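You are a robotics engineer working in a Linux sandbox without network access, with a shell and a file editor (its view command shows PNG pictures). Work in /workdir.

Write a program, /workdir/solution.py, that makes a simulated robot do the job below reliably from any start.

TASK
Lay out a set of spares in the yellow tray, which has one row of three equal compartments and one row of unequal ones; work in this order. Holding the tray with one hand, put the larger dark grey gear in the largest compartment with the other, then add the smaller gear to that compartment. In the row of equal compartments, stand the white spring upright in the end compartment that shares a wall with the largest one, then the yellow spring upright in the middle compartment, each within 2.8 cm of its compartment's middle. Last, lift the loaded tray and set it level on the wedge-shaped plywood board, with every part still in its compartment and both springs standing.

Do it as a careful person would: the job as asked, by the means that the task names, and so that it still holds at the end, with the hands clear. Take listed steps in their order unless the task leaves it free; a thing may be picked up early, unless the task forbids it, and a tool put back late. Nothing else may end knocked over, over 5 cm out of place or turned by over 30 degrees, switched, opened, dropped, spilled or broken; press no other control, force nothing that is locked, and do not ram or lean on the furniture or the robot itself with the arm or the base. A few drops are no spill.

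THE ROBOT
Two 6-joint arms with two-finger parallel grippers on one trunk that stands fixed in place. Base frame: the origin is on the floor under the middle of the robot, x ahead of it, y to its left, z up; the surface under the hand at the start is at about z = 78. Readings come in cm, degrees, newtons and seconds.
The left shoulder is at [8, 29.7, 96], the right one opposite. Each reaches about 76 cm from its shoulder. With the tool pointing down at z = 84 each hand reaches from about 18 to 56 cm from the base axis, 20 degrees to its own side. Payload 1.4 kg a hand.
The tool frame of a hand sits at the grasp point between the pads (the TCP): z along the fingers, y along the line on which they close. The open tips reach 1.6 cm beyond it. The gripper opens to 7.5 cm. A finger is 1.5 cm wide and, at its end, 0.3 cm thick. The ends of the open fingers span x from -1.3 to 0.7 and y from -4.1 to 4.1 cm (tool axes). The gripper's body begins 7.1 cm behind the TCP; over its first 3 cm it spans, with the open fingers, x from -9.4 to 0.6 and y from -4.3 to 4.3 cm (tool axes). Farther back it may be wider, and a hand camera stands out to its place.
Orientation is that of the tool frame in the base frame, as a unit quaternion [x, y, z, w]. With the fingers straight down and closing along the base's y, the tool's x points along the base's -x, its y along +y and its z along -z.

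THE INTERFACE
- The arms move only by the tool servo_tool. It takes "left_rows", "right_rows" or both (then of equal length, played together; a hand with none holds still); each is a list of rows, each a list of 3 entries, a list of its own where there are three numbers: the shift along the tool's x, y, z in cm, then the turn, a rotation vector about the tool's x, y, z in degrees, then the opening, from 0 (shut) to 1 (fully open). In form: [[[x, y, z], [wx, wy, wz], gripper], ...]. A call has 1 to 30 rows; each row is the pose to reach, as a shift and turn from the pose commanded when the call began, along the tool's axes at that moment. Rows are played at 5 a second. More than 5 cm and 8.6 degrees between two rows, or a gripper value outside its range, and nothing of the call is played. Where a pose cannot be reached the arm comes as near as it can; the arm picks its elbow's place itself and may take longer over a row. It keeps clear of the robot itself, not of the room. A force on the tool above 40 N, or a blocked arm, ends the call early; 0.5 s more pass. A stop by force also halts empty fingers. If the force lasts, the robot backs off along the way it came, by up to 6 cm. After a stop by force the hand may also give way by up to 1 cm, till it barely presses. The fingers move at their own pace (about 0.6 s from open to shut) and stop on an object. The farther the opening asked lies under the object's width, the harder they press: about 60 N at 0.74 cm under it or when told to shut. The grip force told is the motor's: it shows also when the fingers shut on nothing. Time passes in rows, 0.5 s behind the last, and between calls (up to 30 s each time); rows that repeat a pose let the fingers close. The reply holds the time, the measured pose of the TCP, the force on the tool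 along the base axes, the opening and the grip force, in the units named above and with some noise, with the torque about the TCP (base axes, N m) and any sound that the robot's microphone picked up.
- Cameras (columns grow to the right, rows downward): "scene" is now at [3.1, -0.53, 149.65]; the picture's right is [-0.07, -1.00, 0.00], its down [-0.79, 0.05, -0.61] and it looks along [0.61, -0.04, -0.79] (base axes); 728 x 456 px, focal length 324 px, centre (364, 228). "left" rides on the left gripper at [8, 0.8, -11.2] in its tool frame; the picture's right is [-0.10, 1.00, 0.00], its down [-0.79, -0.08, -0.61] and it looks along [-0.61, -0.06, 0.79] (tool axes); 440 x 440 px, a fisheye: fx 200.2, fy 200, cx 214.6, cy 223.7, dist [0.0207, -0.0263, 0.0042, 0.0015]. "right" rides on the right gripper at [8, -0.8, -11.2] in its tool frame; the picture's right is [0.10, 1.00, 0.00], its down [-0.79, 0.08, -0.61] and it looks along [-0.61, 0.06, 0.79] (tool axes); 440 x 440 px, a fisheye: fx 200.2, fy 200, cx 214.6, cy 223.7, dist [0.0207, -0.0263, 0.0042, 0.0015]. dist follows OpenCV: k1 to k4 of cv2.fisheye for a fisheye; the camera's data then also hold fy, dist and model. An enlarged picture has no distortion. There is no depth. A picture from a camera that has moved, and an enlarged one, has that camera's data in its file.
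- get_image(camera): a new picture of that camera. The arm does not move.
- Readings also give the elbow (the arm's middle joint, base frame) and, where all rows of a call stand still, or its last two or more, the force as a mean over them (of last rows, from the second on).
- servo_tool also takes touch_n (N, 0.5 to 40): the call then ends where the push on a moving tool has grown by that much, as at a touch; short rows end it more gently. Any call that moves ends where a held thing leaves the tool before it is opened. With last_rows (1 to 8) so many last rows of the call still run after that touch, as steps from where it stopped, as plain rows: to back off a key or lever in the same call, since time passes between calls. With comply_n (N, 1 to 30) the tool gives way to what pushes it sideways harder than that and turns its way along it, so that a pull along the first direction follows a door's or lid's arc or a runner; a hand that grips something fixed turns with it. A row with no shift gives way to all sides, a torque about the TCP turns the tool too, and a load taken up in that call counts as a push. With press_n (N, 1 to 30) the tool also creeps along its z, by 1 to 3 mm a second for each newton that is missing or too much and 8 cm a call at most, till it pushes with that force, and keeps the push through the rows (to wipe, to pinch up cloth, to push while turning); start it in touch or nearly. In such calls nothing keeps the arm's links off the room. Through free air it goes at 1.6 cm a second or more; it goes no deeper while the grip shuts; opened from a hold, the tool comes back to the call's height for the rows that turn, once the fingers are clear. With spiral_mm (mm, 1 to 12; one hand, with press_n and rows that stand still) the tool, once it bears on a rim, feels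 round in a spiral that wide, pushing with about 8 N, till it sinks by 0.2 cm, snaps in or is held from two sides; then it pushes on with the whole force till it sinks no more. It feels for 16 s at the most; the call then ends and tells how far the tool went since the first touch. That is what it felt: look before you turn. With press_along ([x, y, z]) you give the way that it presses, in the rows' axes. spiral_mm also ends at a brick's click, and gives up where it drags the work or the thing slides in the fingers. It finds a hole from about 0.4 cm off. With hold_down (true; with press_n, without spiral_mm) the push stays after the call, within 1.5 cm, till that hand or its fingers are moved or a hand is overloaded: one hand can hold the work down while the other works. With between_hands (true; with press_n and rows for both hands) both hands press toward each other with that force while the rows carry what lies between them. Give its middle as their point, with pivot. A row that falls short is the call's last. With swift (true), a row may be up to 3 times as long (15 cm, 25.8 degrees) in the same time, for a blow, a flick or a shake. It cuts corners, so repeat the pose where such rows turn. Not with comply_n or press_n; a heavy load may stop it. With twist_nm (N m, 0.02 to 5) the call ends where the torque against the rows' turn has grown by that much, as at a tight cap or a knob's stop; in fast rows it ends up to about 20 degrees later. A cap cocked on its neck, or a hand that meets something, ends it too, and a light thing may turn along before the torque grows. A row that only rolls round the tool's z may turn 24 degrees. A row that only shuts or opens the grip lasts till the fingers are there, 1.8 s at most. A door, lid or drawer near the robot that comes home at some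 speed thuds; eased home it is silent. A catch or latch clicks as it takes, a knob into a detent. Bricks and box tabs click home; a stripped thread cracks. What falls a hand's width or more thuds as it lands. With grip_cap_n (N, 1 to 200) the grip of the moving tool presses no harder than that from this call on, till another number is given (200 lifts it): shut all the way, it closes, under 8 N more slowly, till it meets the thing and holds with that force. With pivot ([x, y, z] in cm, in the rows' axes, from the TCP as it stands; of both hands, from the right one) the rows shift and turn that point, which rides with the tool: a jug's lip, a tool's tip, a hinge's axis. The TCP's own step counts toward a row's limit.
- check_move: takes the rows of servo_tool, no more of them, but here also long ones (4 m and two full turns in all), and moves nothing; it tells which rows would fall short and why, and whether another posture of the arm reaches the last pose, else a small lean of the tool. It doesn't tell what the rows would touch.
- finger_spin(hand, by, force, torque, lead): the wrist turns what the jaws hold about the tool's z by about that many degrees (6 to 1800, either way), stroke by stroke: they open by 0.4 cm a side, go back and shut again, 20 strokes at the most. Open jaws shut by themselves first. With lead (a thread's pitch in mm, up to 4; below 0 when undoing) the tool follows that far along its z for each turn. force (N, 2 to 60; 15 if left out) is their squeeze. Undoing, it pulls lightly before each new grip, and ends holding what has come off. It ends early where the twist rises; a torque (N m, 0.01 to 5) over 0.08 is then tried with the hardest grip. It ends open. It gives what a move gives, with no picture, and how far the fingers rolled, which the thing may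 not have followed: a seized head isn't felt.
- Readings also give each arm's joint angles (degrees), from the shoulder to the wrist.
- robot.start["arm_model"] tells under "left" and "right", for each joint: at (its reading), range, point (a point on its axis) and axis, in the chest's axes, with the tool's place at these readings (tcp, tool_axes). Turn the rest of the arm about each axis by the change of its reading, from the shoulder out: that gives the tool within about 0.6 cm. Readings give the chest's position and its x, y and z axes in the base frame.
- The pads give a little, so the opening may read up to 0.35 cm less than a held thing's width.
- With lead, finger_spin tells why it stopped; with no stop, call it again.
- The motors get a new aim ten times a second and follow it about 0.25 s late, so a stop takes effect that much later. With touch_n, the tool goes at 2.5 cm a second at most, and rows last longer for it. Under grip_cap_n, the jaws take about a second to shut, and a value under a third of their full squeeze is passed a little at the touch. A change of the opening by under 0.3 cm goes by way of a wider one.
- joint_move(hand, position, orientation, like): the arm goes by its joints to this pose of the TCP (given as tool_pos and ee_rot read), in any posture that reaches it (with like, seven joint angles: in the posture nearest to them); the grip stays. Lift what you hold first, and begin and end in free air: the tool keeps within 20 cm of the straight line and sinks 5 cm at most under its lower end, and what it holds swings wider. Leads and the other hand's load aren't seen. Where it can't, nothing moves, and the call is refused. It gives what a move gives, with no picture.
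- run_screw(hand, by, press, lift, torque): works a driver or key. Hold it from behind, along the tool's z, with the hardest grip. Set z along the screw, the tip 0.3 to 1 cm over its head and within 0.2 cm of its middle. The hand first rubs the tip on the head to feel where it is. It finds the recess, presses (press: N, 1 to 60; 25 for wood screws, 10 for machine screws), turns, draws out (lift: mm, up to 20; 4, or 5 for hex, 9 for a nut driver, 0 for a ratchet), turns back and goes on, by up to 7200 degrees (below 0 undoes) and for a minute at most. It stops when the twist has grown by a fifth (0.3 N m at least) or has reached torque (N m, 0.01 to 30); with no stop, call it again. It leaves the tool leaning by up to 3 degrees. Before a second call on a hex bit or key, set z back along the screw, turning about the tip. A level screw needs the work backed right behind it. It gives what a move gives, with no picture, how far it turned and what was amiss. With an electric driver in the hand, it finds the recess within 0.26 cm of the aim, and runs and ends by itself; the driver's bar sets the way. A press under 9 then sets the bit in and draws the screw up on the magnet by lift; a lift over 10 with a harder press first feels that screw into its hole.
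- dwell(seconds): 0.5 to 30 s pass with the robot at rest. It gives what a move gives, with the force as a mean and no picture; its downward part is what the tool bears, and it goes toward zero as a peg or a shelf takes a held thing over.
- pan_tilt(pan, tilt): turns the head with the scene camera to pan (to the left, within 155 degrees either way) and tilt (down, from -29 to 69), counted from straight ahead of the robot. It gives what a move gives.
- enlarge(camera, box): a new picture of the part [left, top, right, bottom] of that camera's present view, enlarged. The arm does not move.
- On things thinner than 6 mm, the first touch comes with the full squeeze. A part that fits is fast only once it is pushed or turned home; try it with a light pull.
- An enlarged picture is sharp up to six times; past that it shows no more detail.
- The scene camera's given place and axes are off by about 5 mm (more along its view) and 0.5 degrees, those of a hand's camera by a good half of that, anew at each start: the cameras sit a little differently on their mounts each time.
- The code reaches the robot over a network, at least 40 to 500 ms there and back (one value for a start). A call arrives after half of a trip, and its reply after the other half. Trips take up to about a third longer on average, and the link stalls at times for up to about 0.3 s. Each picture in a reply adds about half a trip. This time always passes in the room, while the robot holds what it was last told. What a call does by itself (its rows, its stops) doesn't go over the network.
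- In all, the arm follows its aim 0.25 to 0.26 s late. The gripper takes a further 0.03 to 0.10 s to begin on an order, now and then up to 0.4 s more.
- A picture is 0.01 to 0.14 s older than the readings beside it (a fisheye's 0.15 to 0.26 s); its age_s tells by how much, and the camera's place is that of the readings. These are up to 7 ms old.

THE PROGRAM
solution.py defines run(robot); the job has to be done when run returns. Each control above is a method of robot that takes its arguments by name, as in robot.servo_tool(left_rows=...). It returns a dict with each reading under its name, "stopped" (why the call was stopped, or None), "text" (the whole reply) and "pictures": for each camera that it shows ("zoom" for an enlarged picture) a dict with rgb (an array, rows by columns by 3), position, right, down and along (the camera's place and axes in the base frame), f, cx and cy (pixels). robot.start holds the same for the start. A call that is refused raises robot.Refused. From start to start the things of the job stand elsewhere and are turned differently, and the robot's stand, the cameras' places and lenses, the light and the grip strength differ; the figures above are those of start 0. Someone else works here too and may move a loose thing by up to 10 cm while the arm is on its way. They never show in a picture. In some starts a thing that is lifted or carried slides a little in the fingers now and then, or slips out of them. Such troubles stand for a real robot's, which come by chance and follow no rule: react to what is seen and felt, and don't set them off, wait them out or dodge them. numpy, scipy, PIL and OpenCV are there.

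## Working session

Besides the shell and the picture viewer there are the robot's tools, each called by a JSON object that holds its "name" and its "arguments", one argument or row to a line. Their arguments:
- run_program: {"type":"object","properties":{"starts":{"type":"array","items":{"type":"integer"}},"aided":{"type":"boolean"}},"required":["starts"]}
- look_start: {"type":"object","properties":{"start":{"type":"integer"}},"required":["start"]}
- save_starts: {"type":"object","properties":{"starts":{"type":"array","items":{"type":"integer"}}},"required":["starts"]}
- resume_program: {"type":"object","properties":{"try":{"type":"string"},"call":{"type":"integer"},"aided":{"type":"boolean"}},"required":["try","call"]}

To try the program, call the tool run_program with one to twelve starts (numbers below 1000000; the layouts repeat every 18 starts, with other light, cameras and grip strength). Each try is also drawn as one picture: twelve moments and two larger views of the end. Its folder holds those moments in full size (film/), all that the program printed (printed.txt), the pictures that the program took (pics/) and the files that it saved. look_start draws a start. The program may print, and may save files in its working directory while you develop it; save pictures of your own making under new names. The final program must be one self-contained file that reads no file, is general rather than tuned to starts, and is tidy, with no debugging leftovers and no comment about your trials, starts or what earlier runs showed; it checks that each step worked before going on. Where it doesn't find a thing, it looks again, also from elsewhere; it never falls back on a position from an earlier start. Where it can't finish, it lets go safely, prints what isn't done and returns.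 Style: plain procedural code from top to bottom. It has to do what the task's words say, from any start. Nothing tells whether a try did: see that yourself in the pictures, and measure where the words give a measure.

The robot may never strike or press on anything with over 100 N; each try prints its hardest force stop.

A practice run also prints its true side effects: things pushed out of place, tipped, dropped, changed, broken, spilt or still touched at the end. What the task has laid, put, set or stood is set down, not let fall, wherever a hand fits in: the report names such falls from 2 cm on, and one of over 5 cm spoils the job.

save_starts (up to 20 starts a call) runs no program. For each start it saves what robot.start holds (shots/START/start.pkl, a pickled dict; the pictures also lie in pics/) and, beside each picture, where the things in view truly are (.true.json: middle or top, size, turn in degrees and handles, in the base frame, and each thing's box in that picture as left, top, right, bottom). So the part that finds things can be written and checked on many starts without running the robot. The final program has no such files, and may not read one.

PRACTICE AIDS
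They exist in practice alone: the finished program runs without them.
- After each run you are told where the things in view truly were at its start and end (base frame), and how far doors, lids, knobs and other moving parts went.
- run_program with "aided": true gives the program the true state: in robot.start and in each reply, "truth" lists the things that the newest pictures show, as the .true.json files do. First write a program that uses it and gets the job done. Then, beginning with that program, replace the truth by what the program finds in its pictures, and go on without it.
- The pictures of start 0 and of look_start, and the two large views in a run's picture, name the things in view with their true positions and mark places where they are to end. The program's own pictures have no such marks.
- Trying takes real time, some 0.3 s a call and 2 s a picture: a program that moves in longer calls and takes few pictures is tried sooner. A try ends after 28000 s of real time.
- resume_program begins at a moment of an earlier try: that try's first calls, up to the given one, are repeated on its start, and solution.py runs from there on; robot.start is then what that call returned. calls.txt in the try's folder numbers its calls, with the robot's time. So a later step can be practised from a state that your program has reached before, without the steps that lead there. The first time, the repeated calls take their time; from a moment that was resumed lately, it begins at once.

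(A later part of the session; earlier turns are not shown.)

```bash
cd /workdir && sed -n 1,300p src/b_vision.py
```

```text
# ---------------------------------------------------------------- pictures

def picture_from(reply, key):
    """A picture with its camera's pose and a mask of the pixels that nothing hides."""
    picture = dict(reply["pictures"][key])
    axes = Rotation.from_matrix(np.array([picture["right"], picture["down"], picture["along"]]).T)
    picture["pose"] = frame(picture["position"], axes.as_matrix())
    picture["clear"] = np.ones(picture["rgb"].shape[:2], np.uint8)
    return picture


def reposed(picture, motion):
    return dict(picture, pose=motion @ picture["pose"])


def balanced(picture, gains):
    return dict(picture, rgb=np.minimum(picture["rgb"] * gains, 255).round().astype(np.uint8))


def project(picture, points):
    """The pixels at which points show."""
    seen = (points - picture["pose"][:3, 3]) @ picture["pose"][:3, :3]
    if picture.get("model") == "fisheye":
        off = np.hypot(seen[..., 0], seen[..., 1]) + 1e-9
        angle = np.arctan2(off, seen[..., 2])
        scale = angle * np.polyval(np.r_[picture["dist"][::-1], 1], np.minimum(angle, 1.3) ** 2) / off
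    else:
        scale = 1 / np.maximum(seen[..., 2], 0.1)
    focal = np.array([picture["f"], picture.get("fy", picture["f"])])
    return seen[..., :2] * scale[..., None] * focal + [picture["cx"] - 0.5, picture["cy"] - 0.5]


def sample(image, pixels):
    pixels = pixels.astype(np.float32)
    return cv2.remap(image, pixels[..., 0], pixels[..., 1], cv2.INTER_LINEAR)


def pixels_per_cm(picture, point):
    ray = point - picture["pose"][:3, 3]
    return picture["f"] / max(norm(ray) if picture.get("model") == "fisheye" else ray @ picture["pose"][:3, 2], 5)


def best_picture(pictures, point):
    """The picture in which the point lies farthest from the border."""
    def margin(picture):
        pixel = project(picture, point)
        return min(pixel.min(), (picture["rgb"].shape[1::-1] - pixel).min())
    return max(pictures, key=margin)


def blur(image, sigma):
    return cv2.GaussianBlur(image.astype(np.float32), (0, 0), sigma)


def morph(image, operation, size):
    size = int(size) // 2 * 2 + 1
    image = image.astype(np.uint8) if image.dtype == bool else image
    return cv2.morphologyEx(image, operation, cv2.getStructuringElement(cv2.MORPH_ELLIPSE, (size, size)))


def yellowness(rgb):
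    rgb = rgb.astype(np.float32)
    return (np.minimum(rgb[..., 0], rgb[..., 1]) - rgb[..., 2]) / (rgb.max(-1) + 12)


def blobs(mask):
    """The connected pieces of a mask, largest first."""
    _, labels, stats, _ = cv2.connectedComponentsWithStats(mask.astype(np.uint8))
    return [labels == i + 1 for i in np.argsort(-stats[1:, cv2.CC_STAT_AREA])[:6]]


def outline(picture, points, count=56):
    """Evenly spread points on the outline that a convex body shows, with their outward normals in the picture."""
    pixels = project(picture, points)
    order = cv2.convexHull(pixels.astype(np.float32), returnPoints=False)[:, 0]
    order = np.r_[order, order[0]]
    sides = np.diff(pixels[order], axis=0)
    ends = np.r_[0, np.cumsum(norm(sides))]
    at = (np.arange(count) + 0.5) / count * ends[-1]
    along = sides[np.searchsorted(ends, at) - 1]
    spread = np.stack([np.interp(at, ends, points[order, k]) for k in range(3)], 1)
    return spread, along[:, ::-1] * [1, -1] / norm(along)[:, None]


def outline_scores(picture, layers, pixels, normals, gap, bridge=1):
    """For each row of pixels on an outline, the share of it across which one of the layers falls off outward.

    Breaks in the outline, as between teeth or coils, are bridged over so many points.
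    """
    inner, outer = pixels - gap * normals, pixels + gap * normals
    within, without = (ndimage.maximum_filter1d([sample(layer, side) for layer in layers], bridge, mode="wrap")
                       for side in (inner, outer))
    shown = sample(picture["clear"], inner) * sample(picture["clear"], outer)
    return (np.tanh((within - without).max(0)) * shown).sum(1) / np.maximum(shown.sum(1), 0.4 * len(normals))


# ---------------------------------------------------------------- the bench from above

MAP_SCALE = 6
MAP_X, MAP_Y = np.arange(24, 82, 1 / MAP_SCALE), np.arange(-76, 76, 1 / MAP_SCALE)
MAP = lattice(MAP_X, MAP_Y, [BENCH]).reshape(len(MAP_X), len(MAP_Y), 3)


def from_above(picture, grid):
    """The picture laid on a level grid of points, and where it covers them."""
    size = grid.shape[1::-1]
    pixels = cv2.resize(project(picture, grid).astype(np.float32), None, fx=2, fy=2)
    rgb = cv2.resize(sample(picture["rgb"], pixels).astype(np.float32), size, interpolation=cv2.INTER_AREA)
    return rgb, cv2.resize(sample(picture["clear"].astype(np.float32), pixels), size) > 0.999


def mosaic(pictures, height=0.0):
    """The pictures laid on the map at a height over the bench, and where they cover it."""
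    rgb, covered = np.zeros(MAP.shape, np.float32), np.zeros(MAP.shape[:2], bool)
    for picture in pictures:
        part, shown = from_above(picture, MAP + [0, 0, height])
        rgb[shown] = part[shown]
        covered |= shown
    return rgb, covered


def on_map(layer, points):
    rows = np.clip(((points[..., 0] - MAP_X[0]) * MAP_SCALE + 0.5).astype(int), 0, len(MAP_X) - 1)
    columns = np.clip(((points[..., 1] - MAP_Y[0]) * MAP_SCALE + 0.5).astype(int), 0, len(MAP_Y) - 1)
    return layer[rows, columns]


def distance_from(mask):
    """Each map cell's distance from the mask; below zero inside it."""
    return (ndimage.distance_transform_edt(~mask) - ndimage.distance_transform_edt(mask)) / MAP_SCALE


def white_balance(picture, where):
    """Gains for red, green and blue that take out a camera's colour cast, judged by these cells of the bench top."""
    rgb, shown = from_above(picture, MAP)
    camera = picture["pose"][:3, 3]
    steep = norm(MAP - camera) < 1.6 * (camera[2] - BENCH)
    colours = rgb[where & shown & steep & (yellowness(rgb) < 0.3) & (rgb.max(-1) < 245)] + 1
    return BENCH_TINT / np.median(colours / colours[:, 1:2], 0) if len(colours) else np.ones(3)


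def mottle(rgb, shown):
    """The faint pattern of the bench top, evened out, and where it shows."""
    light = np.log(rgb.mean(-1) + 8)
    calm = morph(blur(light, 0.8), cv2.MORPH_GRADIENT, 3) < 0.14
    mask = morph(shown & calm & (yellowness(rgb) < 0.1) & (rgb.mean(-1) > 35), cv2.MORPH_ERODE, 5).astype(np.float32)

    def mean(image, sigma):
        return blur(image * mask, sigma) / (blur(mask, sigma) + 1e-5)

    pattern = mean(light, 0.8) - mean(light, 2.5)
    pattern -= mean(pattern, 2.5)
    pattern /= np.sqrt(mean(pattern ** 2, 4) + 1e-6)
    return np.clip(pattern, -2, 2) * mask, mask


def bench_layout(rgb, covered):
    """The x of the bench's front edge, and the map cells that show something other than its bare top."""
    light = np.log(blur(rgb.mean(-1), 0.7) + 8)
    middle = abs(MAP_Y) < 45
    usable = morph(covered, cv2.MORPH_ERODE, 9)[:, middle]
    rise = np.median((np.roll(light, -2, 0) - np.roll(light, 2, 0))[:, middle] * usable, 1)
    level = np.median(light[:, middle], 1)
    lasting = np.minimum(rise, np.roll(level, -6) - np.roll(level, 6)) * (MAP_X < 52)
    steps = np.flatnonzero((lasting > min(0.08, 0.5 * lasting.max())) & (rise == ndimage.maximum_filter1d(rise, 7)))
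    edge = MAP_X[steps[-1]] if len(steps) else MAP_X[0]
    top = covered & (MAP[..., 0] > edge + 0.5)
    near = top & (MAP[..., 0] < edge + 25)
    tint = rgb / (rgb.mean(-1, keepdims=True) + 8)
    odd = (norm(tint - np.median(tint[near], 0)) > 0.22) | (light < np.median(light[near]) - 0.7)
    far = odd & top & (MAP[..., 0] > edge + 34)
    if far.any():  # the flat mat is not in the way
        mat = (norm(tint - np.median(tint[far], 0)) < 0.25) & (abs(light - np.median(light[far])) < 0.6)
        odd &= ~(mat & (MAP[..., 0] > edge + 31))
    return edge, morph(ndimage.binary_fill_holes(morph(odd & top, cv2.MORPH_OPEN, 5)), cv2.MORPH_OPEN, 7) > 0


def wood_and_bench(rgb, where):
    """Which of the cells show plywood, and which bare bench."""
    tint = rgb / (rgb.mean(-1, keepdims=True) + 8)
    grey = where & (yellowness(rgb) < 0.05)
    tint -= np.median(tint[grey], 0) if grey.any() else 0
    warm, red = tint[..., 0] - tint[..., 2], tint[..., 0] - tint[..., 1]
    wood = (warm > 0.25) & (red > 0.27 * warm) & (red < 0.72 * warm) & (yellowness(rgb) < 0.4)
    return where & wood, where & (norm(tint) < 0.08)


def find_board(pictures):
    """The corners of the plywood board, or None."""
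    wood, _ = wood_and_bench(*mosaic(pictures, BOARD_THICKNESS))
    for blob in blobs(morph(wood, cv2.MORPH_OPEN, 5)):
        hull = cv2.convexHull(MAP[blob][:, :2].astype(np.float32))
        area = blob.sum() / MAP_SCALE ** 2
        if 160 < area < 260 and area > 0.9 * cv2.contourArea(hull):
            return cv2.approxPolyDP(hull, 0.25, True)[:, 0].astype(float)
    return None


def refit_board(pictures, corners):
    """The corners of the partly hidden board: as they were, unless wood now shows beside them."""
    rgb, shown = mosaic(pictures, BOARD_THICKNESS)
    outside = outside_board(corners, MAP)
    wood, bare = wood_and_bench(rgb, shown & (outside < 12) & (rgb.mean(-1) > 60))
    wood = morph(wood, cv2.MORPH_OPEN, 7) > 0
    if (wood & (outside > 0.8)).sum() < 5 * MAP_SCALE ** 2:
        return corners
    evidence = np.float32(wood - 0.5 * bare)
    axis = span(16, 1 / MAP_SCALE)
    best = evidence[outside < 0].sum() + 5 * MAP_SCALE ** 2, corners
    for yaw in range(0, 360, 4):
        shape = (corners - corners.mean(0)) @ turn([0, 0, yaw])[:2, :2]
        stencil = np.float32(outside_board(shape, lattice(axis, axis)) < 0).reshape(len(axis), -1)
        scores = cv2.filter2D(evidence, -1, stencil, borderType=cv2.BORDER_CONSTANT)
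        best = max(best, (scores.max(), shape + MAP.reshape(-1, 3)[scores.argmax(), :2]), key=lambda fit: fit[0])
    return best[1]


# ---------------------------------------------------------------- the tray

def tray_outline(eye):
    """Points on the tray's outline as seen from an eye, and the way it runs there, all in the tray's frame."""
    rim, normals = tray_rim(0.4)
    foot, top = rim - TRAY_TAPER * normals + [0, 0, 0.15], rim + [0, 0, TRAY_HEIGHT - 0.15]
    facing = ((eye - top) * (normals - [0, 0, TRAY_TAPER / TRAY_HEIGHT])).sum(1) > 0.08 * norm(eye - top)
    points, ways = [np.where(facing[:, None], foot, top)], [np.cross([0, 0, 1], normals)]
    for up in (-1, 1):
        for i in np.flatnonzero(np.roll(facing, up) & ~facing):
            points.append(np.linspace(foot[i], top[i], 12)[1:-1])
            ways.append(np.tile([0, 0, up], (10, 1)))
    return np.vstack(points), np.vstack(ways)


def tray_edges(picture, tray, reach):
    """Points of the tray's outline, the pixels within reach where the yellow really ends, and the normals there."""
    points, ways = tray_outline(apply(np.linalg.inv(tray), picture["pose"][:3, 3]))
    pixels = project(picture, apply(tray, points))
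    along = project(picture, apply(tray, points + 0.05 * ways)) - pixels
    across = along[:, ::-1] * [-1, 1] / (norm(along)[:, None] + 1e-9)
    steps = span(reach * pixels_per_cm(picture, tray[:3, 3]) + 3, 0.5)
    strips = pixels[:, None] + steps[:, None] * across[:, None]
    rgb = sample(blur(picture["rgb"], 0.7), strips)
    chroma = rgb[..., :2].mean(-1) - rgb[..., 2]
    fall = chroma[:, 4:-8] - chroma[:, 8:-4]
    inside, outside = rgb[:, :-12], rgb[:, 12:]
    plain = (yellowness(inside) > 0.3) & (yellowness(outside) < np.minimum(0.33, yellowness(inside) - 0.2))
    sharp = fall > 0.42 * (chroma[:, :-12] - chroma[:, 12:])  # a wall seen edge-on mirrors the bench and fades into it
    fall = fall * (plain & sharp & (outside.max(-1) > 45) & (sample(picture["clear"], strips)[:, 12:] > 0))
    weight = np.maximum(fall - 0.6 * fall.max(1, keepdims=True), 0)
    weight *= abs(np.arange(fall.shape[1]) - fall.argmax(1)[:, None]) < 5
    found = fall.max(1) > 10
    offset = (weight * steps[6:-6]).sum(1) / (weight.sum(1) + 1e-9)
    return points[found], (pixels + offset[:, None] * across)[found], across[found]


def softened(misses, scale):
    """Misses whose squares grow only slowly beyond the scale, so that outliers do little harm."""
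    return np.sign(misses) * scale * np.sqrt(np.log1p((misses / scale) ** 2))


def fit_tray(picture, guess, slack=(5, 5, 0, 0, 0, 20), reaches=(1.5, 0.7, 0.35, 0.25)):
    """Shift and turn the tray, by about as much as the slack allows, till it fits; also gives the share that does."""
    def posed(trial):
        return nudge(trial * slack, guess[:3, 3]) @ guess

    def misses(trial):
        return ((project(picture, apply(posed(trial), points)) - pixels) * across).sum(1) / scale

    scale, change = pixels_per_cm(picture, guess[:3, 3]), np.zeros(6)
    for reach in reaches:
        points, pixels, across = tray_edges(picture, posed(change), reach)
        if len(points) < 12:
            return guess, 0.0
        change = least_squares(lambda trial: np.r_[softened(misses(trial), reach / 4), 0.12 * trial], change).x
    return posed(change), (abs(misses(change)) < 0.1).sum() / len(tray_rim(0.4)[0])


def cross_wall_contrast(picture, tray):
    """How clearly the bright top edges of the cross walls show where this pose of the tray puts them."""
    light, total = np.log(blur(picture["rgb"][..., 1], 0.6) + 8), 0.0
    for (x, y0), (_, y1) in CROSS_WALLS:
        points = lattice(x + span(0.5, 0.05), np.linspace(y0 + 0.8, y1 - 0.8, 16), [TRAY_HEIGHT - 0.1])
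        profile = np.median(sample(light, project(picture, apply(tray, points)).reshape(-1, 16, 2)), 1)
        total += (profile[4:-4] - np.maximum(profile[:-8], profile[8:])).max()
    return total


def find_tray(pictures):
    """The rough pose of the tray, or None."""
    rgb, _ = mosaic(pictures, TRAY_HEIGHT / 2)
    mask = morph(morph(yellowness(rgb) > 0.4, cv2.MORPH_CLOSE, 3), cv2.MORPH_OPEN, 2.6 * MAP_SCALE)
    for blob in blobs(mask):
        if blob.sum() / MAP_SCALE ** 2 < 90:
            break
        (x, y), _, yaw = cv2.minAreaRect(MAP[blob][:, :2].astype(np.float32))
        picture = best_picture(pictures, np.array([x, y, BENCH]))
        fits = [fit_tray(picture, level_frame(x, y, yaw + by), (5, 5, 1.5, 0, 0, 20), (2.5, 1.2, 0.6, 0.25))
                for by in (0, 90)]
        tray, share = max(fits, key=lambda fit: fit[1] - abs(fit[0][2, 3] - BENCH) / 30)
```

```bash
cd /workdir && sed -n 300,559p src/b_vision.py
```

```text
        tray, share = max(fits, key=lambda fit: fit[1] - abs(fit[0][2, 3] - BENCH) / 30)
        if share > 0.35:
            return max((tray, tray @ level_frame(0, 0, 180, 0)), key=lambda pose: cross_wall_contrast(picture, pose))
    return None


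def standing_tray(picture, tray, board):
    """The exact pose of the tray: on the bench, on the board, or aslant over the board's edge."""
    tray = level_frame(*tray[:2, 3], yaw_of(tray))
    if outside_board(board, apply(tray, tray_points())).min() > 0:
        return fit_tray(picture, tray)[0]
    if outside_board(board, tray[:3, 3]) < -2:
        return fit_tray(picture, raised(tray, BOARD_THICKNESS))[0]
    return fit_tray(picture, raised(tray, BOARD_THICKNESS / 2), (5, 5, 0.1, 3, 3, 20))[0]


def head_correction(picture, tray):
    """The motion of the head camera, in its own axes, that makes the tray stand level on the bench."""
    seen, share = fit_tray(picture, tray, (5, 5, 1.5, 0.8, 0.8, 20), (0.6, 0.3, 0.25))
    if share < 0.6:
        return np.eye(4)
    motion = level_frame(*seen[:2, 3], yaw_of(seen)) @ np.linalg.inv(seen)
    camera = motion @ picture["pose"]
    camera[:2, 3] = picture["pose"][:2, 3]
    return np.linalg.inv(picture["pose"]) @ camera


# ---------------------------------------------------------------- gears and springs

def standing_out(layer, size):
    """How far what is narrower than size rises over its surroundings, less the picture's grain."""
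    rise = cv2.morphologyEx(layer, cv2.MORPH_TOPHAT, np.ones((int(size) // 2 * 2 + 1,) * 2, np.uint8))
    return rise - 1.8 * np.percentile(rise, 35)


def part_layers(rgb, name, scale):
    """Where the picture looks like a gear's steel or a spring's coils, and layers that fall off at its outline."""
    rgb = blur(rgb, max(0.7, 0.035 * scale))
    red, green, blue = np.moveaxis(np.log(rgb + 15), -1, 0)
    yellow = np.clip(yellowness(rgb), 0, 0.6) / 0.2
    if name in GEARS:
        light = np.maximum(red, green)
        dark = (np.percentile(light, 70) - light) / 0.35
        violet = blur(np.maximum((red + blue) / 2 - green, -0.1), 0.06 * scale) / 0.04
        steel = (dark > 1.9 + 0.3 * yellow) | (standing_out(violet, 3.2 * scale) > 1.5 - 0.9 * np.clip(dark, 0, 1))
        steel |= (dark > 1.8) & (standing_out(dark, 3.2 * scale) > 1.45)
        steel = morph(morph(steel, cv2.MORPH_OPEN, 0.15 * scale), cv2.MORPH_CLOSE, 0.9 * scale)
        return morph(steel, cv2.MORPH_OPEN, 0.6 * scale) > 0, [dark, violet, -yellow]
    if name == "white spring":
        white = np.log(rgb.min(-1) * np.clip(1.3 - yellow / 1.5, 0, 1) + 60) / 0.2
        layers = [white, np.minimum(red - blue, 0.1) / 0.07]
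    else:
        layers = [yellow, (red - green) / 0.045]
    wire = np.max([standing_out(layer, 0.6 * scale) for layer in layers], 0) > 0.5
    if name == "yellow spring":
        wire |= (yellow > 0.8) & (ndimage.uniform_filter(np.float32(yellow > 0.8), int(8 * scale)) < 0.22)
    coils = morph(wire, cv2.MORPH_CLOSE, scale) > 0
    holes = ndimage.label(~coils)[0]
    coils |= np.bincount(holes.ravel())[holes] < 3 * scale ** 2
    return morph(coils, cv2.MORPH_OPEN, 0.7 * scale) > 0, layers


def share_at(picture, mask, pixels):
    """For each row of pixels, the share of them that lies in the mask."""
    shown = sample(picture["clear"], pixels)
    return (sample(mask.astype(np.uint8), pixels) * shown).sum(1) / np.maximum(shown.sum(1), 0.3 * shown.shape[1])


def cropped(picture, point, reach):
    middle = project(picture, point)
    half, size = reach * pixels_per_cm(picture, point), np.array(picture["rgb"].shape[1::-1])
    (x0, y0), (x1, y1) = np.clip(middle - half, 0, size - 8).astype(int), np.clip(middle + half, 8, size).astype(int)
    return dict(picture, rgb=picture["rgb"][y0:y1, x0:x1], clear=picture["clear"][y0:y1, x0:x1].copy(),
                cx=picture["cx"] - x0, cy=picture["cy"] - y0)


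def covered_by(picture, points):
    """The pixels that a convex body covers."""
    hull = cv2.convexHull(np.clip(project(picture, points), -5000, 5000).round().astype(np.int32))
    return cv2.fillConvexPoly(np.zeros_like(picture["clear"]), hull, 1) > 0


def colours_agree(picture, name, pose):
    """Whether the colours within the outline of a part at this pose are that part's."""
    rgb, shown = picture["rgb"], picture["clear"] > 0
    inside = covered_by(picture, apply(pose, part_points(name)))
    around = (morph(inside, cv2.MORPH_DILATE, 1.6 * pixels_per_cm(picture, pose[:3, 3])) > 0) & ~inside
    inside, around = rgb[inside & shown], rgb[around & shown]
    if not len(inside) or not len(around):
        return False
    usual = np.percentile(rgb[..., 0], 70)
    darkest, whitest = np.percentile(inside[:, 0], 15) / usual, np.percentile(inside.min(-1), 85) / usual
    if name in GEARS:
        red, green, _ = np.percentile(inside, 60, 0)
        return np.percentile(inside[:, 0], 6) < 0.3 * usual and red < 1.2 * green + 3
    yellow = (yellowness(inside) < 0.3).mean() < 0.1 + 0.75 * (yellowness(around) < 0.3).mean()
    return yellow if name == "yellow spring" else not yellow and darkest + whitest > 1.2


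def fit_part(picture, name, poses, reach, gaps):
    """Slide each of the poses level, by up to reach, till the part fits the picture; gives the best and its score.

    gaps tells how far points are from other things.
    """
    scale = pixels_per_cm(picture, poses[0][:3, 3])
    alike, layers = part_layers(picture["rgb"], name, scale)
    near = morph(alike, cv2.MORPH_DILATE, 0.8 * scale)
    core = np.outer(span(0.35, 0.175), [0, 0, PARTS[name]["height"]])
    halo = 0.15 if name in GEARS else 0.3
    fits = [(pose, 0.0) for pose in poses]
    for reach, step, gap in ((reach, 0.16, 0.18), (0.2, 0.04, 0.1)):
        soft = [blur(layer, 0.4 * gap * scale) for layer in layers]
        tried = [(poses[0], 0.0)]
        for pose, _ in fits:
            shifts = lattice(span(reach, step), span(reach, step), [0])[:, None]
            shifts = shifts[sample(near, project(picture, pose[:3, 3] + shifts))[:, 0] > 0]
            shifts = shifts[(gaps(apply(pose, core) + shifts) > 0.45 * PARTS[name]["radius"]).all(1)]
            if not len(shifts):
                continue
            points, normals = outline(picture, apply(pose, part_points(name)), 96)
            pixels = project(picture, points + shifts)
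            middle = pixels.mean(1, keepdims=True)
            inner = middle + (pixels - middle) * np.resize([0.35, 0.85, 0.65], len(points))[:, None]
            filled = share_at(picture, alike, inner) - 0.8 * share_at(picture, alike, pixels + halo * scale * normals)
            edged = outline_scores(picture, soft, pixels, normals, max(gap * scale, 1.2), 5)
            scores = np.clip(1.3 * filled - 0.15, 0, 1) * edged
            tried.append((shifted(pose, shifts[scores.argmax(), 0]), float(scores.max())))
        fits = sorted(tried, key=lambda fit: -fit[1])[:4]
    return fits[0]


def resting(name, place, yaw=0.0, lean=0.0):
    """The pose of a part over a place on the floor: upright, or tipped by lean toward yaw."""
    rotation = turn([0, 0, yaw]) @ turn([0, lean, 0])
    return frame(np.add(place, [0, 0, -(part_points(name) @ rotation[2]).min()]), rotation)


def upright(pose):
    return abs(pose[2, 2]) > 0.95


def likely_places(pictures, name, allowed, known):
    """The places on the bench where a patch that looks like the part stands out most from all that is round it."""
    def as_layer(picture):
        scale = picture["f"] * -picture["pose"][2, 2] / (picture["pose"][2, 3] - BENCH)
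        alike = part_layers(picture["rgb"], name, scale)[0]
        for other, pose in known.items():
            alike &= ~covered_by(picture, apply(pose, 1.3 * part_points(other)))
        return dict(picture, rgb=np.dstack(3 * [np.float32(alike)]))

    layer, covered = mosaic(map(as_layer, pictures), PARTS[name]["height"] / 2)
    layer = blur(layer[..., 0], 0.45 * MAP_SCALE)
    layer = cv2.morphologyEx(layer, cv2.MORPH_TOPHAT, np.ones((1, 8 * MAP_SCALE + 1), np.uint8))  # drops the seam
    radius = (2.3 if name in GEARS else 3.3) * MAP_SCALE
    around = [np.roll(layer, (round(radius * np.cos(a)), round(radius * np.sin(a))), (0, 1))
              for a in np.linspace(0, 2 * np.pi, 12, endpoint=False)]
    rise = (layer - np.sort(around, 0)[-4]) * (allowed & (morph(covered, cv2.MORPH_ERODE, 3 * MAP_SCALE) > 0))
    peaks = (rise == morph(rise, cv2.MORPH_DILATE, 3 * MAP_SCALE)) & (rise > 0.3)
    return MAP[peaks][np.argsort(-rise[peaks])[:8]]


# ---------------------------------------------------------------- the hands, by sight

def mask_hand(picture, tool, width):
    """Mark the pixels that a gripper at this pose hides."""
    bodies = [finger_corners(width, side, FINGER[i:i + 2]) for side in (-1, 1) for i in range(len(FINGER) - 1)]
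    bodies += [lattice((-9.6, 0.6), np.linspace(-1, 1, 7) * max(4.6, width / 2 + 2.4), (-9.2, -5.8)),
               lattice((-7.5, -1.3), (-3.1, 0, 3.1), (-26, -16, -9))]
    for body in bodies:
        pixels = np.clip(project(picture, apply(tool, body)), -5000, 5000)
        hull = cv2.convexHull(pixels.round().astype(np.int32))
        cv2.fillConvexPoly(picture["clear"], hull, 0)
        cv2.polylines(picture["clear"], [hull], True, 0, max(2, int(0.25 * pixels_per_cm(picture, tool[:3, 3]))))


def fingertip_offset(picture, tool, width):
    """How far the fingertips show from where the hand camera's data put them, in the tool's axes, and a score."""
    scale = pixels_per_cm(picture, tool[:3, 3])
    edges = [outline(picture, apply(tool, finger_corners(width, side, FINGER[:2])), 70) for side in (-1, 1)]
    points, normals = (np.vstack(part) for part in zip(*edges))
    front = apply(np.linalg.inv(tool), points)[:, 2] > 0.15
    light = np.log(picture["rgb"] + 10.0)
    dark, grey = -light.max(-1) / 0.6, -np.minimum(np.ptp(light, axis=-1), 0.4) / 0.12
    offset, score = np.zeros(3), 0.0
    for reach, step, gap in ((0.96, 0.12, 0.16), (0.24, 0.03, 0.06)):
        shifts = offset + lattice(span(reach, step), span(reach, step), span(reach, step))
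        pixels = project(picture, points[front] + shifts[:, None] @ tool[:3, :3].T)
        soft = [blur(layer, 0.5 * gap * scale) for layer in (dark, grey)]
        scores = outline_scores(picture, soft, pixels, normals[front], gap * scale)
        best = np.argmax(scores - step * norm(shifts) ** 2)
        offset, score = shifts[best], scores[best]
    return offset, score


def match_patches(picture, bench_pattern, bench_mask, reach):
    """Patches of the bench in a hand picture: where its pose puts them and where they lie on the map."""
    camera, half = picture["pose"][:3, 3], 12
    sight = min(2.4 * (camera[2] - BENCH) + 6, 34)
    rows, columns = (np.flatnonzero(abs(axis - at) < sight + 4) for axis, at in zip((MAP_X, MAP_Y), camera))
    if min(len(rows), len(columns)) < 4 * half:
        return np.zeros((0, 3)), np.zeros((0, 3))
    grid = MAP[np.ix_(rows, columns)]
    rgb, shown = from_above(picture, grid)
    pattern, mask = mottle(rgb, shown & (norm(grid[..., :2] - camera[:2]) < sight))
    known = np.pad(bench_pattern, reach)[rows[0]:, columns[0]:]
    box = (2 * half + 1,) * 2
    usable = (cv2.blur(mask, box) > 0.55) & (cv2.blur(bench_mask[np.ix_(rows, columns)], box) > 0.4)
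    placed, mapped = [], []
    for i, j in lattice(range(half, len(rows) - half, 10), range(half, len(columns) - half, 10)):
        if not usable[i, j]:
            continue
        match = cv2.matchTemplate(known[i - half:i + half + 2 * reach + 1, j - half:j + half + 2 * reach + 1],
                                  pattern[i - half:i + half + 1, j - half:j + half + 1], cv2.TM_CCORR_NORMED)
        a, b = np.unravel_index(match.argmax(), match.shape)
        if 0 < a < 2 * reach and 0 < b < 2 * reach and 0.27 < match[a, b] < 0.999:
            fine = [0.5 * (m[0] - m[2]) / (m[0] + m[2] - 2 * m[1] - 1e-9)
                    for m in (match[a - 1:a + 2, b], match[a, b - 1:b + 2])]
            placed.append(grid[i, j])
            mapped.append(grid[i, j] + np.array([a + fine[0] - reach, b + fine[1] - reach, 0]) / MAP_SCALE)
    return np.reshape(placed, (-1, 3)), np.reshape(mapped, (-1, 3))


def camera_change(camera, placed, mapped, tolerance):
    """The small motion of a camera that brings most patches to their places on the map, and how many."""
    def landing(change):
        eye, rays = camera + change[:3], (placed - camera) @ turn(change[3:]).T
        return (eye + rays * (BENCH - eye[2]) / rays[:, 2:] - mapped)[:, :2]

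    prior = np.diag(0.03 / np.array([1, 1, 1, 3, 3, 3]))
    start = landing(np.zeros(6))
    slopes = np.stack([(landing(0.01 * unit) - start) / 0.01 for unit in np.eye(6)], -1)
    draws = np.random.default_rng(0).integers(len(placed), size=(600, 3))
    rows, misses = slopes[draws].reshape(-1, 6, 6), start[draws].reshape(-1, 6, 1)
    across = rows.transpose(0, 2, 1)
    changes = -np.linalg.solve(across @ rows + 9 * prior @ prior, across @ misses)[..., 0]
    agreeing = norm(start + np.einsum("nij,kj->kni", slopes, changes)) < tolerance
    best = agreeing.sum(1).argmax()
    change, good = changes[best], agreeing[best]
    for _ in range(2):
        change = least_squares(lambda trial: np.r_[landing(trial)[good].ravel(), prior @ trial], change,
                               loss="soft_l1", f_scale=0.06).x
        good = norm(landing(change)) < tolerance
    return change, int(good.sum())


def register(picture, bench_pattern, bench_mask):
    """The motion that takes a hand picture's pose to its true one, or None if the bench's pattern isn't found."""
    for reaches in ((9, 4, 3), (22, 12, 6, 3)):
        motion, count = np.eye(4), 0
        for reach in reaches:
            moved = reposed(picture, motion)
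            placed, mapped = match_patches(moved, bench_pattern, bench_mask, reach)
            if len(placed) < 8:
                count = 0
                break
            change, count = camera_change(moved["pose"][:3, 3], placed, mapped, 0.3 if reach > 4 else 0.17)
            motion = nudge(change, moved["pose"][:3, 3]) @ motion
        if count >= max(25, 0.6 * len(placed)):
            return motion
    return None
```

```bash
cd /workdir && cat src/c_motion.py src/d_look.py
```

```text
# ---------------------------------------------------------------- the arms

def new_arm(start, hand):
    """An arm's geometry and all that is kept track of for it."""
    model, chest = start["arm_model"][hand], np.array(start["chest position"])
    points, axes = model["point"] + chest, np.array(model["axis"])
    wrist = points[6] + axes[6] * ((points[5] - points[6]) @ axes[6])
    outward = np.cross(axes[1], [0, 0, 1])
    links = np.array([points[3] - points[1], points[4] - points[3], wrist - points[4]])
    leans = np.degrees(np.arctan2(links @ outward, links[:, 2]))
    limits = np.delete(np.array(model["range"], float), 2, 0)
    limits[2, 0] = LEAST_ELBOW_BEND
    return dict(hand=hand, base=np.r_[points[0, :2], points[1, 2]], step=(points[1] - points[0]) @ outward,
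                lengths=norm(links), zero=wrap(np.diff(np.r_[0, leans]) - np.array(model["at"])[[1, 3, 4]]),
                wrist=np.array(model["tool_axes"]) @ (wrist - model["tcp"] - chest), sense=axes[0, 2], limits=limits,
                lead=np.zeros(6), shift=np.zeros(3), twist=np.zeros(3), tip_offset=None, gains=np.ones(3),
                opening=FULL_OPEN, holds=None, in_hand=None, claim=None, parked=False)


def joints_for(arm, poses):
    """The six joint angles for poses of the tool, as the motors read them."""
    rotation = poses[..., :3, :3]
    wrist = poses[..., :3, 3] + rotation @ arm["wrist"] - arm["base"]
    azimuth = np.arctan2(wrist[..., 1], wrist[..., 0])
    outward = np.stack([np.cos(azimuth), np.sin(azimuth), 0 * azimuth], -1)
    sideways = np.einsum("...i,...ij->j...", np.cross([0, 0, 1], outward), rotation)
    pitch = np.arctan2((rotation[..., 2] * outward).sum(-1), rotation[..., 2, 2]) % (2 * np.pi)
    upper, fore, last = arm["lengths"]
    out = norm(wrist[..., :2]) - arm["step"] - last * np.sin(pitch)
    up = wrist[..., 2] - last * np.cos(pitch)
    bend = np.arccos(np.clip((out ** 2 + up ** 2 - upper ** 2 - fore ** 2) / (2 * upper * fore), -1, 1))
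    lift = np.arctan2(out, up) - np.arctan2(fore * np.sin(bend), upper + fore * np.cos(bend))
    sway, roll = np.arcsin(np.clip(sideways[2], -1, 1)), np.arctan2(-sideways[0], sideways[1])
    sense = arm["sense"]
    angles = np.stack([sense * azimuth, lift, bend, pitch - lift - bend, np.pi / 2 - sense * sway, -sense * roll], -1)
    return np.degrees(angles) - np.r_[0, arm["zero"], 0, 0]


def pose_for(arm, joints):
    """The tool's pose for six joint angles."""
    sense, leans = arm["sense"], np.cumsum(joints[1:4] + arm["zero"])
    spin = turn([0, 0, sense * joints[0]])
    rotation = spin @ turn([0, leans[2], 0]) @ turn([sense * (joints[4] - 90), 0, 0]) @ turn([0, 0, sense * joints[5]])
    out, up = arm["lengths"] @ np.sin(np.radians(leans)), arm["lengths"] @ np.cos(np.radians(leans))
    return frame(arm["base"] + spin @ [arm["step"] + out, 0, up] - rotation @ arm["wrist"], rotation)


def azimuth_of(arm, points):
    return np.degrees(np.arctan2(points[..., 1] - arm["base"][1], points[..., 0] - arm["base"][0]))


def tool_pose(point, heading, tilt, short=0.0):
    """The tool so far short of a point, with its fingers closing level, pointing down and by tilt toward heading."""
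    return frame(point, turn([0, 0, heading]) @ turn([0, 180 - tilt, 0])) @ frame([0, 0, -short])


def corrected(arm, poses, sense=1):
    """From poses as the motors read them to poses on the map, or back with sense -1."""
    spins = turn(azimuth_of(arm, poses[..., :3, 3])[..., None] * [0, 0, 1])
    poses = poses.copy()
    poses[..., :3, :3] = turn(sense * spins @ arm["twist"]) @ poses[..., :3, :3]
    poses[..., :3, 3] += sense * arm["shift"]
    return poses


def joints_at(arm, poses):
    """The joint angles for poses on the map."""
    return joints_for(arm, corrected(arm, np.asarray(poses), -1))


def joint_room(arm, joints):
    """How many degrees are left to the nearest joint limit."""
    return np.minimum(joints - arm["limits"][:, 0], arm["limits"][:, 1] - joints).min(-1)


def hand_pose(arm):
    return corrected(arm, arm["read"])


def take_readings(world, reply):
    for hand in SIDE:
        world[hand]["read"] = frame(reply[f"{hand}_tool_pos"], Rotation.from_quat(reply[f"{hand}_ee_rot"]).as_matrix())
        world[hand]["width"] = reply[f"{hand}_gripper_width"]
    return reply


def play(world, arm, steps, **options):
    """Play rows, given as poses relative to the one now commanded."""
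    arm["parked"], origin = False, np.eye(4)
    for first in range(0, len(steps), 30):
        rows = [[step[:3, 3].tolist(), turn_vector(step[:3, :3]).tolist(), float(arm["opening"] / FULL_OPEN)]
                for step in np.linalg.inv(origin) @ steps[first:first + 30]]
        origin = steps[first:first + 30][-1]
        reply = take_readings(world, world["robot"].servo_tool(**{f"{arm['hand']}_rows": rows}, **options))
        if reply["stopped"]:
            arm["lead"] = np.zeros(6)
            if "left the tool" in reply["stopped"]:
                lost, arm["holds"] = arm["holds"], None
                raise Mishap(f"the {lost or 'load'} has slipped out")
            raise Mishap(f"the {arm['hand']} hand was stopped: {reply['stopped']}")


def paced(arm, poses, speed):
    """A path taken at about this speed in cm/s, starting and ending softly, as one pose a row."""
    lengths = [max(distance, angle / 1.7, 1e-6) for distance, angle in map(apart, poses[:-1], poses[1:])]
    lengths = np.maximum(lengths, speed * (abs(np.diff(joints_at(arm, poses), axis=0)) / JOINT_SPEEDS).max(1))
    ends = np.r_[0, np.cumsum(lengths)]
    count = int(ends[-1] / (speed / 5)) + 2
    strides = np.minimum(np.minimum(np.arange(count), np.arange(count)[::-1]) + 1, 3)
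    reached = np.cumsum(strides) / strides.sum() * ends[-1]
    pieces = np.minimum(np.searchsorted(ends, reached), len(lengths)) - 1
    return [between(poses[i], poses[i + 1], [(at - ends[i]) / lengths[i]])[0] for i, at in zip(pieces, reached)]


def follow(world, arm, path, speed):
    """Follow a path on the map. Each joint is led by as much as friction holds it back."""
    before = joints_for(arm, arm["read"])
    wanted = joints_at(arm, paced(arm, path, speed))
    lead, aims = arm["lead"], [pose_for(arm, before + arm["lead"])]
    for joints, step in zip(wanted, np.diff(np.vstack([before, wanted]), axis=0)):
        lead = np.clip(lead + 8 * step, -JOINT_LAG, JOINT_LAG)
        aim = pose_for(arm, joints + lead)
        count = int(max(np.array(apart(aims[-1], aim)) / ROW_LIMITS)) + 1
        aims.extend(between(aims[-1], aim, np.arange(1, count + 1) / count))
    play(world, arm, np.linalg.inv(aims[0]) @ np.array(aims[1:] + 2 * aims[-1:]))
    behind = wanted[-1] + lead - joints_for(arm, arm["read"])
    arm["lead"] = np.where(abs(lead) == JOINT_LAG, lead, np.clip(behind, -JOINT_LAG, JOINT_LAG))


def move(world, arm, target, speed=6.0):
    """Go straight to a pose on the map."""
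    if not close_to(hand_pose(arm), target, 0.14, 1.0):
        follow(world, arm, [hand_pose(arm), target], speed)


def set_fingers(world, arm, opening, force=200):
    arm["opening"] = min(opening, FULL_OPEN)
    play(world, arm, np.tile(np.eye(4), (3, 1, 1)), grip_cap_n=force)


def drawn_in(arm, outward):
    azimuth = outward * SIDE[arm["hand"]]
    return tool_pose([*(arm["base"][:2] + turn([0, 0, azimuth])[:2, 0] * 33), BENCH + PARK_HEIGHT], azimuth, 20)


def swing(world, arm, outward):
    """Swing the drawn-in arm round its base, high over the bench."""
    pose = drawn_in(arm, outward)
    joints = joints_for(arm, pose)
    reply = take_readings(world, world["robot"].joint_move(
        hand=arm["hand"], position=pose[:3, 3].tolist(), like=np.insert(joints, 2, 0).tolist(),
        orientation=Rotation.from_matrix(pose[:3, :3]).as_quat().tolist()))
    arm["lead"], arm["parked"] = np.clip(joints - joints_for(arm, arm["read"]), -JOINT_LAG, JOINT_LAG), False
    if reply["stopped"]:
        raise Mishap(f"the {arm['hand']} arm was stopped: {reply['stopped']}")


def route(arm, start, end, height, bulge=0.0):
    """Poses that lead up to a height, across in a bow and down, drawn in where the arm would be stretched."""
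    shares = np.linspace(0, 1, 17)
    azimuths = azimuth_of(arm, np.array([start, end])[:, :3, 3])
    spin = np.diff(azimuths + wrap([yaw_of(start), yaw_of(end)] - azimuths))[0]
    across = between(start, frame(end[:3, 3], turn([0, 0, -spin]) @ end[:3, :3]), shares)
    across[:, :3, :3] = turn(np.outer(shares, [0, 0, spin])) @ across[:, :3, :3]
    way = end[:3, 3] - start[:3, 3]
    across[:, :3, 3] += np.outer(np.sin(np.pi * shares), np.cross([0, 0, bulge], way) / max(norm(way), 1))
    across[:, 2, 3] = max(BENCH + height, min(start[2, 3], end[2, 3]))
    for _ in range(30):
        stretched = joints_at(arm, across)[:, 2] < EASY_ELBOW_BEND
        inward = arm["base"][:2] - across[:, :2, 3]
        across[:, :2, 3] += 0.4 * stretched[:, None] * inward / norm(inward)[:, None]
        if not stretched.any():
            break
    up, down = between(start, across[0], [0, 0.33, 0.66]), between(across[-1], end, [0.33, 0.66, 1])
    return np.concatenate([up, across, down])


# ---------------------------------------------------------------- what is known of the bench

def floor_under(world, points):
    """The height of what bears a thing at these points: the tray's floor, the board or the bench."""
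    floor = BENCH + BOARD_THICKNESS * (outside_board(world["board"], points) < 0)
    return np.where(outside_tray(world["tray"], points) < 0, world["tray"][2, 3] + TRAY_FLOOR, floor)


def room(world, points, ignore=()):
    """How far points are from the nearest thing on the bench. For the tray's walls each row of them is one body."""
    gap = world["edge"] + FREE_DEPTH - points[..., 0]
    if "clutter" not in ignore:
        gap = np.minimum(gap, np.maximum(on_map(world["clutter"], points), points[..., 2] - BENCH - CLUTTER_HEIGHT))
    if "tray" not in ignore:
        gap = np.minimum(gap, wall_room(apply(np.linalg.inv(world["tray"]), points))[..., None])
    for name, pose in world["parts"].items():
        if name not in ignore:
            x, y, z = np.moveaxis(apply(np.linalg.inv(pose), points), -1, 0)
            beside, beyond = np.hypot(x, y) - PARTS[name]["radius"], abs(z) - PARTS[name]["height"] / 2
            gap = np.minimum(gap, np.maximum(beside, beyond))
    return gap


def bare_bench(world, points, ignore=()):
    """How far points on the bench are from anything but its bare top."""
    return np.min([room(world, points + [0, 0, 0.5], ["tray", *ignore]), outside_tray(world["tray"], points) - 0.5,
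                   outside_board(world["board"], points) + 0.5, points[..., 0] - world["edge"] + 0.5], 0)


def load_of(world):
    return [name for name, pose in world["parts"].items() if outside_tray(world["tray"], pose[:3, 3]) < 0]


def put_tray(world, tray):
    """Note a new pose of the tray, and of what lies in it."""
    for name in load_of(world):
        world["parts"][name] = tray @ np.linalg.inv(world["tray"]) @ world["parts"][name]
    world["tray"] = tray


def missing_parts(world):
    return [name for name in PARTS if name not in world["parts"]]


def in_place(world, name):
    """Whether a part is in its compartment; a spring must also stand upright near the middle."""
    if name not in world["parts"]:
        return False
    pose, (low, high) = np.linalg.inv(world["tray"]) @ world["parts"][name], np.array(PARTS[name]["cell"])
    inside = all(low < pose[:2, 3]) and all(pose[:2, 3] < high)
    return inside and (name in GEARS or upright(pose) and norm(pose[:2, 3] - (low + high) / 2) < 2.4)


def on_board(world):
    return "board" in world and norm(world["tray"][:2, 3] - board_middle(world["board"])) < 1.8


def undone(world):
    missing = [f"the {name} is not in its place" for name in PARTS if not in_place(world, name)]
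    return missing + ([] if on_board(world) else ["the tray is not on the board"])


# ---------------------------------------------------------------- looking

def without_hands(picture, world):
    for hand in SIDE:
        if not world[hand]["parked"]:
            mask_hand(picture, hand_pose(world[hand]), world[hand]["width"])
    return picture


def turn_head(world, pan):
    take_readings(world, world["robot"].pan_tilt(pan=pan, tilt=HEAD_TILT))
    world["scene"] = picture_from(world["robot"].get_image(camera="scene"), "scene")


def head_look(world, point, focal):
    """An enlarged picture from the head camera, round a point and with about this focal length."""
    scene = world["scene"]
    size = np.array(scene["rgb"].shape[1::-1])
    half = size / 2 * scene["f"] / focal
    middle = np.clip(project(scene, np.asarray(point, float)), half, size - half)
    box = [int(edge) for edge in np.r_[middle - half, middle + half]]
    picture = picture_from(world["robot"].enlarge(camera="scene", box=box), "zoom")
    picture["pose"] = picture["pose"] @ world["head_fix"]
    return without_hands(balanced(picture, world["gains"]), world)


def hand_picture(world, arm, picture):
    """A picture from a hand's camera, placed on the map."""
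    picture = reposed(picture, hand_pose(arm) @ frame(-arm["tip_offset"]) @ np.linalg.inv(arm["read"]))
    return without_hands(balanced(picture, arm["gains"]), world)


def hand_look(world, arm):
    """A picture from a hand's camera. The bench's pattern in it corrects the hand's pose.

    A large correction is checked with a later picture, as the arm may still have been swaying.
    """
    for again in range(3):
        if again:
            take_readings(world, world["robot"].dwell(seconds=1))
        picture = hand_picture(world, arm, picture_from(world["robot"].get_image(camera=arm["hand"]), arm["hand"]))
        motion = register(picture, *world["mottle"])
        if motion is not None:
            picture, believed, read = reposed(picture, motion), hand_pose(arm), arm["read"]
            seen = motion @ believed
            arm["shift"] = seen[:3, 3] - read[:3, 3]
            arm["twist"] = turn_vector(seen[:3, :3] @ read[:3, :3].T) @ turn([0, 0, azimuth_of(arm, read[:3, 3])])
        if again if motion is None else close_to(seen, believed, 0.8, 2):
            break
    return picture


def hand_close_up(world, arm, wide, point, reach):
    """An enlargement of the hand camera's present wide picture round a point."""
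    half = min(reach * pixels_per_cm(wide, point), 110)
    middle = np.clip(project(wide, point), half, np.array(wide["rgb"].shape[1::-1]) - half)
    box = [int(edge) for edge in np.r_[middle - half, middle + half]]
    return hand_picture(world, arm, picture_from(world["robot"].enlarge(camera=arm["hand"], box=box), "zoom"))


def clear_view(world, picture, name, point, reach):
    """The picture round a point, with the walls and the other parts that stand before it masked."""
    picture, tray = cropped(picture, point, reach), world["tray"]
    camera = picture["pose"][:3, 3]
    eye, behind = apply(np.linalg.inv(tray), [camera, point])
    for first, last in WALLS:
        across = int(first[1] == last[1])
        if (eye[across] - first[across]) * (behind[across] - first[across]) < 0:
            foot = np.linspace([*first, 0], [*last, 0], 9)
            pixels = project(picture, apply(tray, np.vstack([foot, foot[::-1] + [0, 0, TRAY_HEIGHT]])))
            cv2.fillPoly(picture["clear"], [np.clip(pixels, -5000, 5000).round().astype(np.int32)], 0)
    for other, pose in world["parts"].items():
        if other != name:
            picture["clear"][covered_by(picture, apply(pose, part_points(other)))] = 0
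    return picture


def hidden(world, picture, name, pose):
    """Whether walls, fingers or other parts hide much of a part at this pose."""
    view = clear_view(world, picture, name, pose[:3, 3], 4)
    inside = covered_by(view, apply(pose, part_points(name)))
    return view["clear"][inside].sum() <= 0.65 * inside.sum()


def foot_first(world, name, pose):
    """A fallen spring's pose with the right end as its foot: the one nearer to where the foot last was."""
    foot = apply({name: pose, **world["earlier"], **world["parts"]}[name], [0, 0, -PARTS[name]["height"] / 2])
    backward = pose[2, 2] < 0.1 and pose[:2, 2] @ (foot[:2] - pose[:2, 3]) > 0
    return pose @ frame([0, 0, 0], turn([0, 180 * backward, 0]))


def see_part(world, picture, name, near, reach):
    """The pose in which a part best fits the picture within reach of a point, and the score."""
    def gaps(points):
        return room(world, points, [name, "clutter"])

    place = np.r_[near[:2], floor_under(world, np.r_[near[:2], BENCH])]
    view = clear_view(world, picture, name, resting(name, place)[:3, 3], 1.4 * reach + 4)
    pose, score = fit_part(view, name, [resting(name, place)], reach, gaps)
    if 0.02 < score < 0.75:
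        propped = AGAINST_A_WALL if outside_tray(world["tray"], place) < 2 else []
        for lean, headings, trust in GEAR_FALLS if name in GEARS else SPRING_FALLS + propped:
            poses = [resting(name, place, yaw, lean) for yaw in range(0, headings, 12)]
            fallen, fit = fit_part(view, name, poses, reach + 0.6, gaps)
            if trust * fit > score:
                pose, score = fallen, trust * fit
    if reach > 1 and score > 0.2:
        return see_part(world, picture, name, pose[:3, 3], 0.8)
    score *= colours_agree(view, name, pose)
    if name in GEARS:
        return resting(name, np.r_[pose[:2, 3], place[2]]), score
    return pose if upright(pose) else foot_first(world, name, pose), score


def look_at_part(world, arm, name):
    """Correct a part's pose with a hand's camera, as far as it is in sight."""
    pose = world["parts"][name]
    picture = hand_close_up(world, arm, hand_look(world, arm), pose[:3, 3], 4.8)
    seen, score = see_part(world, picture, name, pose[:3, 3], 0.9)
    if score > 0.5:
        world["parts"][name] = seen
    elif score < 0.25 and not hidden(world, picture, name, pose):
        raise Mishap(f"the {name} is not where it should be")


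def find_parts(world, pictures, close_up, stowed):
    """Find the parts not yet known, on the bench or in the tray, the plainest first.

    stowed tells where parts were left in the tray. A gear is taken to be still there if its place is hidden and it
    shows nowhere else.
    """
    def fitted(picture, name, near, reach):
        pose, score = see_part(world, picture, name, near, reach)
        expected = name in stowed and norm(pose[:3, 3] - stowed[name][:3, 3]) < 0.8
        return dict(name=name, pose=pose, score=score + 0.15 * expected, search=(picture, name, near, reach))

    cells = apply(world["tray"], np.pad(CELLS.mean(1), ((0, 0), (0, 1))))
    depth = MAP[..., 0] - world["edge"]
    bench = (depth > 0.5) & (depth < SEARCH_DEPTH) & (world["clutter"] > 0.3) & (outside_tray(world["tray"], MAP) > 0.3)
    bench &= np.min([norm(MAP[..., :2] - world[hand]["base"][:2]) for hand in SIDE], 0) < 68
    fits = []
    for name in missing_parts(world):
        fits += [fitted(close_up, name, cell, 2.8) for cell in cells]
        for place in likely_places(pictures, name, bench, world["parts"]):
            fits.append(fitted(best_picture(pictures, place), name, place, 1.2))
        if name in stowed and name in GEARS and hidden(world, close_up, name, stowed[name]):
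            fits.append(dict(name=name, pose=stowed[name], score=0.65, search=None))
    while any(fit["score"] > 0.42 for fit in fits):
        best = max(fits, key=lambda fit: fit["score"])
        world["parts"][best["name"]] = best["pose"]
        fits = [fitted(*fit["search"]) if fit["search"] and apart(fit["pose"], best["pose"])[0] < 4 else fit
                for fit in fits if fit["name"] != best["name"]]


def survey(world):
    """Find everything anew with the head camera, both arms being out of the way."""
    if "board" not in world:
        world["gains"] *= white_balance(head_look(world, [54, 0, BENCH], 700), abs(MAP[..., 0] - 54) < 8)
    tiles = [head_look(world, [49, y, BENCH], 1000) for y in (46, -46, 0)]
    tray = find_tray(tiles)
    if tray is None:
        raise Unseen("the tray is not in sight")
    close_up = head_look(world, tray[:3, 3] + [0, 0, 2], 1700)
    if "board" not in world:
        fix = head_correction(close_up, tray)
        world["head_fix"] = world["head_fix"] @ fix
        tray = close_up["pose"] @ fix @ np.linalg.inv(close_up["pose"]) @ tray
        for picture in tiles + [close_up]:
            picture["pose"] = picture["pose"] @ fix
    board = refit_board(tiles, world["board"]) if "board" in world else find_board(tiles)
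    if board is None:
        raise Unseen("the board is not in sight")
    tray = standing_tray(close_up, tray, board)
    put_tray(world, tray)
    stowed = {name: world["parts"][name] for name in load_of(world)}
    rgb, covered = mosaic(tiles)
    edge, odd = bench_layout(rgb, covered)
    odd &= morph((yellowness(rgb) > 0.3) & (outside_tray(tray, MAP) < 5), cv2.MORPH_DILATE, 7) == 0
    odd &= (outside_tray(tray, MAP) > 1.5) & (outside_board(board, MAP) > 1.2)
    clutter = ndimage.binary_propagation(odd & (MAP[..., 0] > edge + SEARCH_DEPTH), mask=odd)
    clutter |= morph(odd, cv2.MORPH_OPEN, 4.2 * MAP_SCALE) > 0
    world["earlier"].update(world["parts"])
    world.update(board=board, edge=edge, parts={}, mottle=mottle(rgb, covered & (MAP[..., 0] > edge + 0.5)),
                 clutter=distance_from(clutter | (MAP[..., 0] > MAP_X[-2])))
    for _ in range(2):  # a part in a huddle may show only once its neighbours are known
        find_parts(world, tiles, close_up, stowed)


def see_tray(world, picture, least=0.5):
    """Correct the standing tray's pose from a hand picture; gives the correction."""
    seen, share = fit_tray(picture, world["tray"], (1, 1, 0.3, 1.5, 1.5, 8))
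    if share < least:
        seen = find_tray([head_look(world, world["tray"][:3, 3], 800)])
        if seen is not None:
            put_tray(world, seen)
        raise Mishap("the tray is not where it should be")
    change = level_frame(*seen[:2, 3], yaw_of(seen), world["tray"][2, 3]) @ np.linalg.inv(world["tray"])
    put_tray(world, change @ world["tray"])
    return change


def see_held_tray(world, arm):
    """Measure how the lifted tray lies in the fingers."""
    picture = hand_look(world, arm)
    tray, share = fit_tray(picture, hand_pose(arm) @ arm["in_hand"], (0.5, 0.5, 0.5, 8, 8, 8))
    if share < 0.3 or arm["width"] < LEAST_WALL:
        raise Mishap("the tray does not lie in the fingers as it should")
    arm["in_hand"] = np.linalg.inv(hand_pose(arm)) @ tray
```

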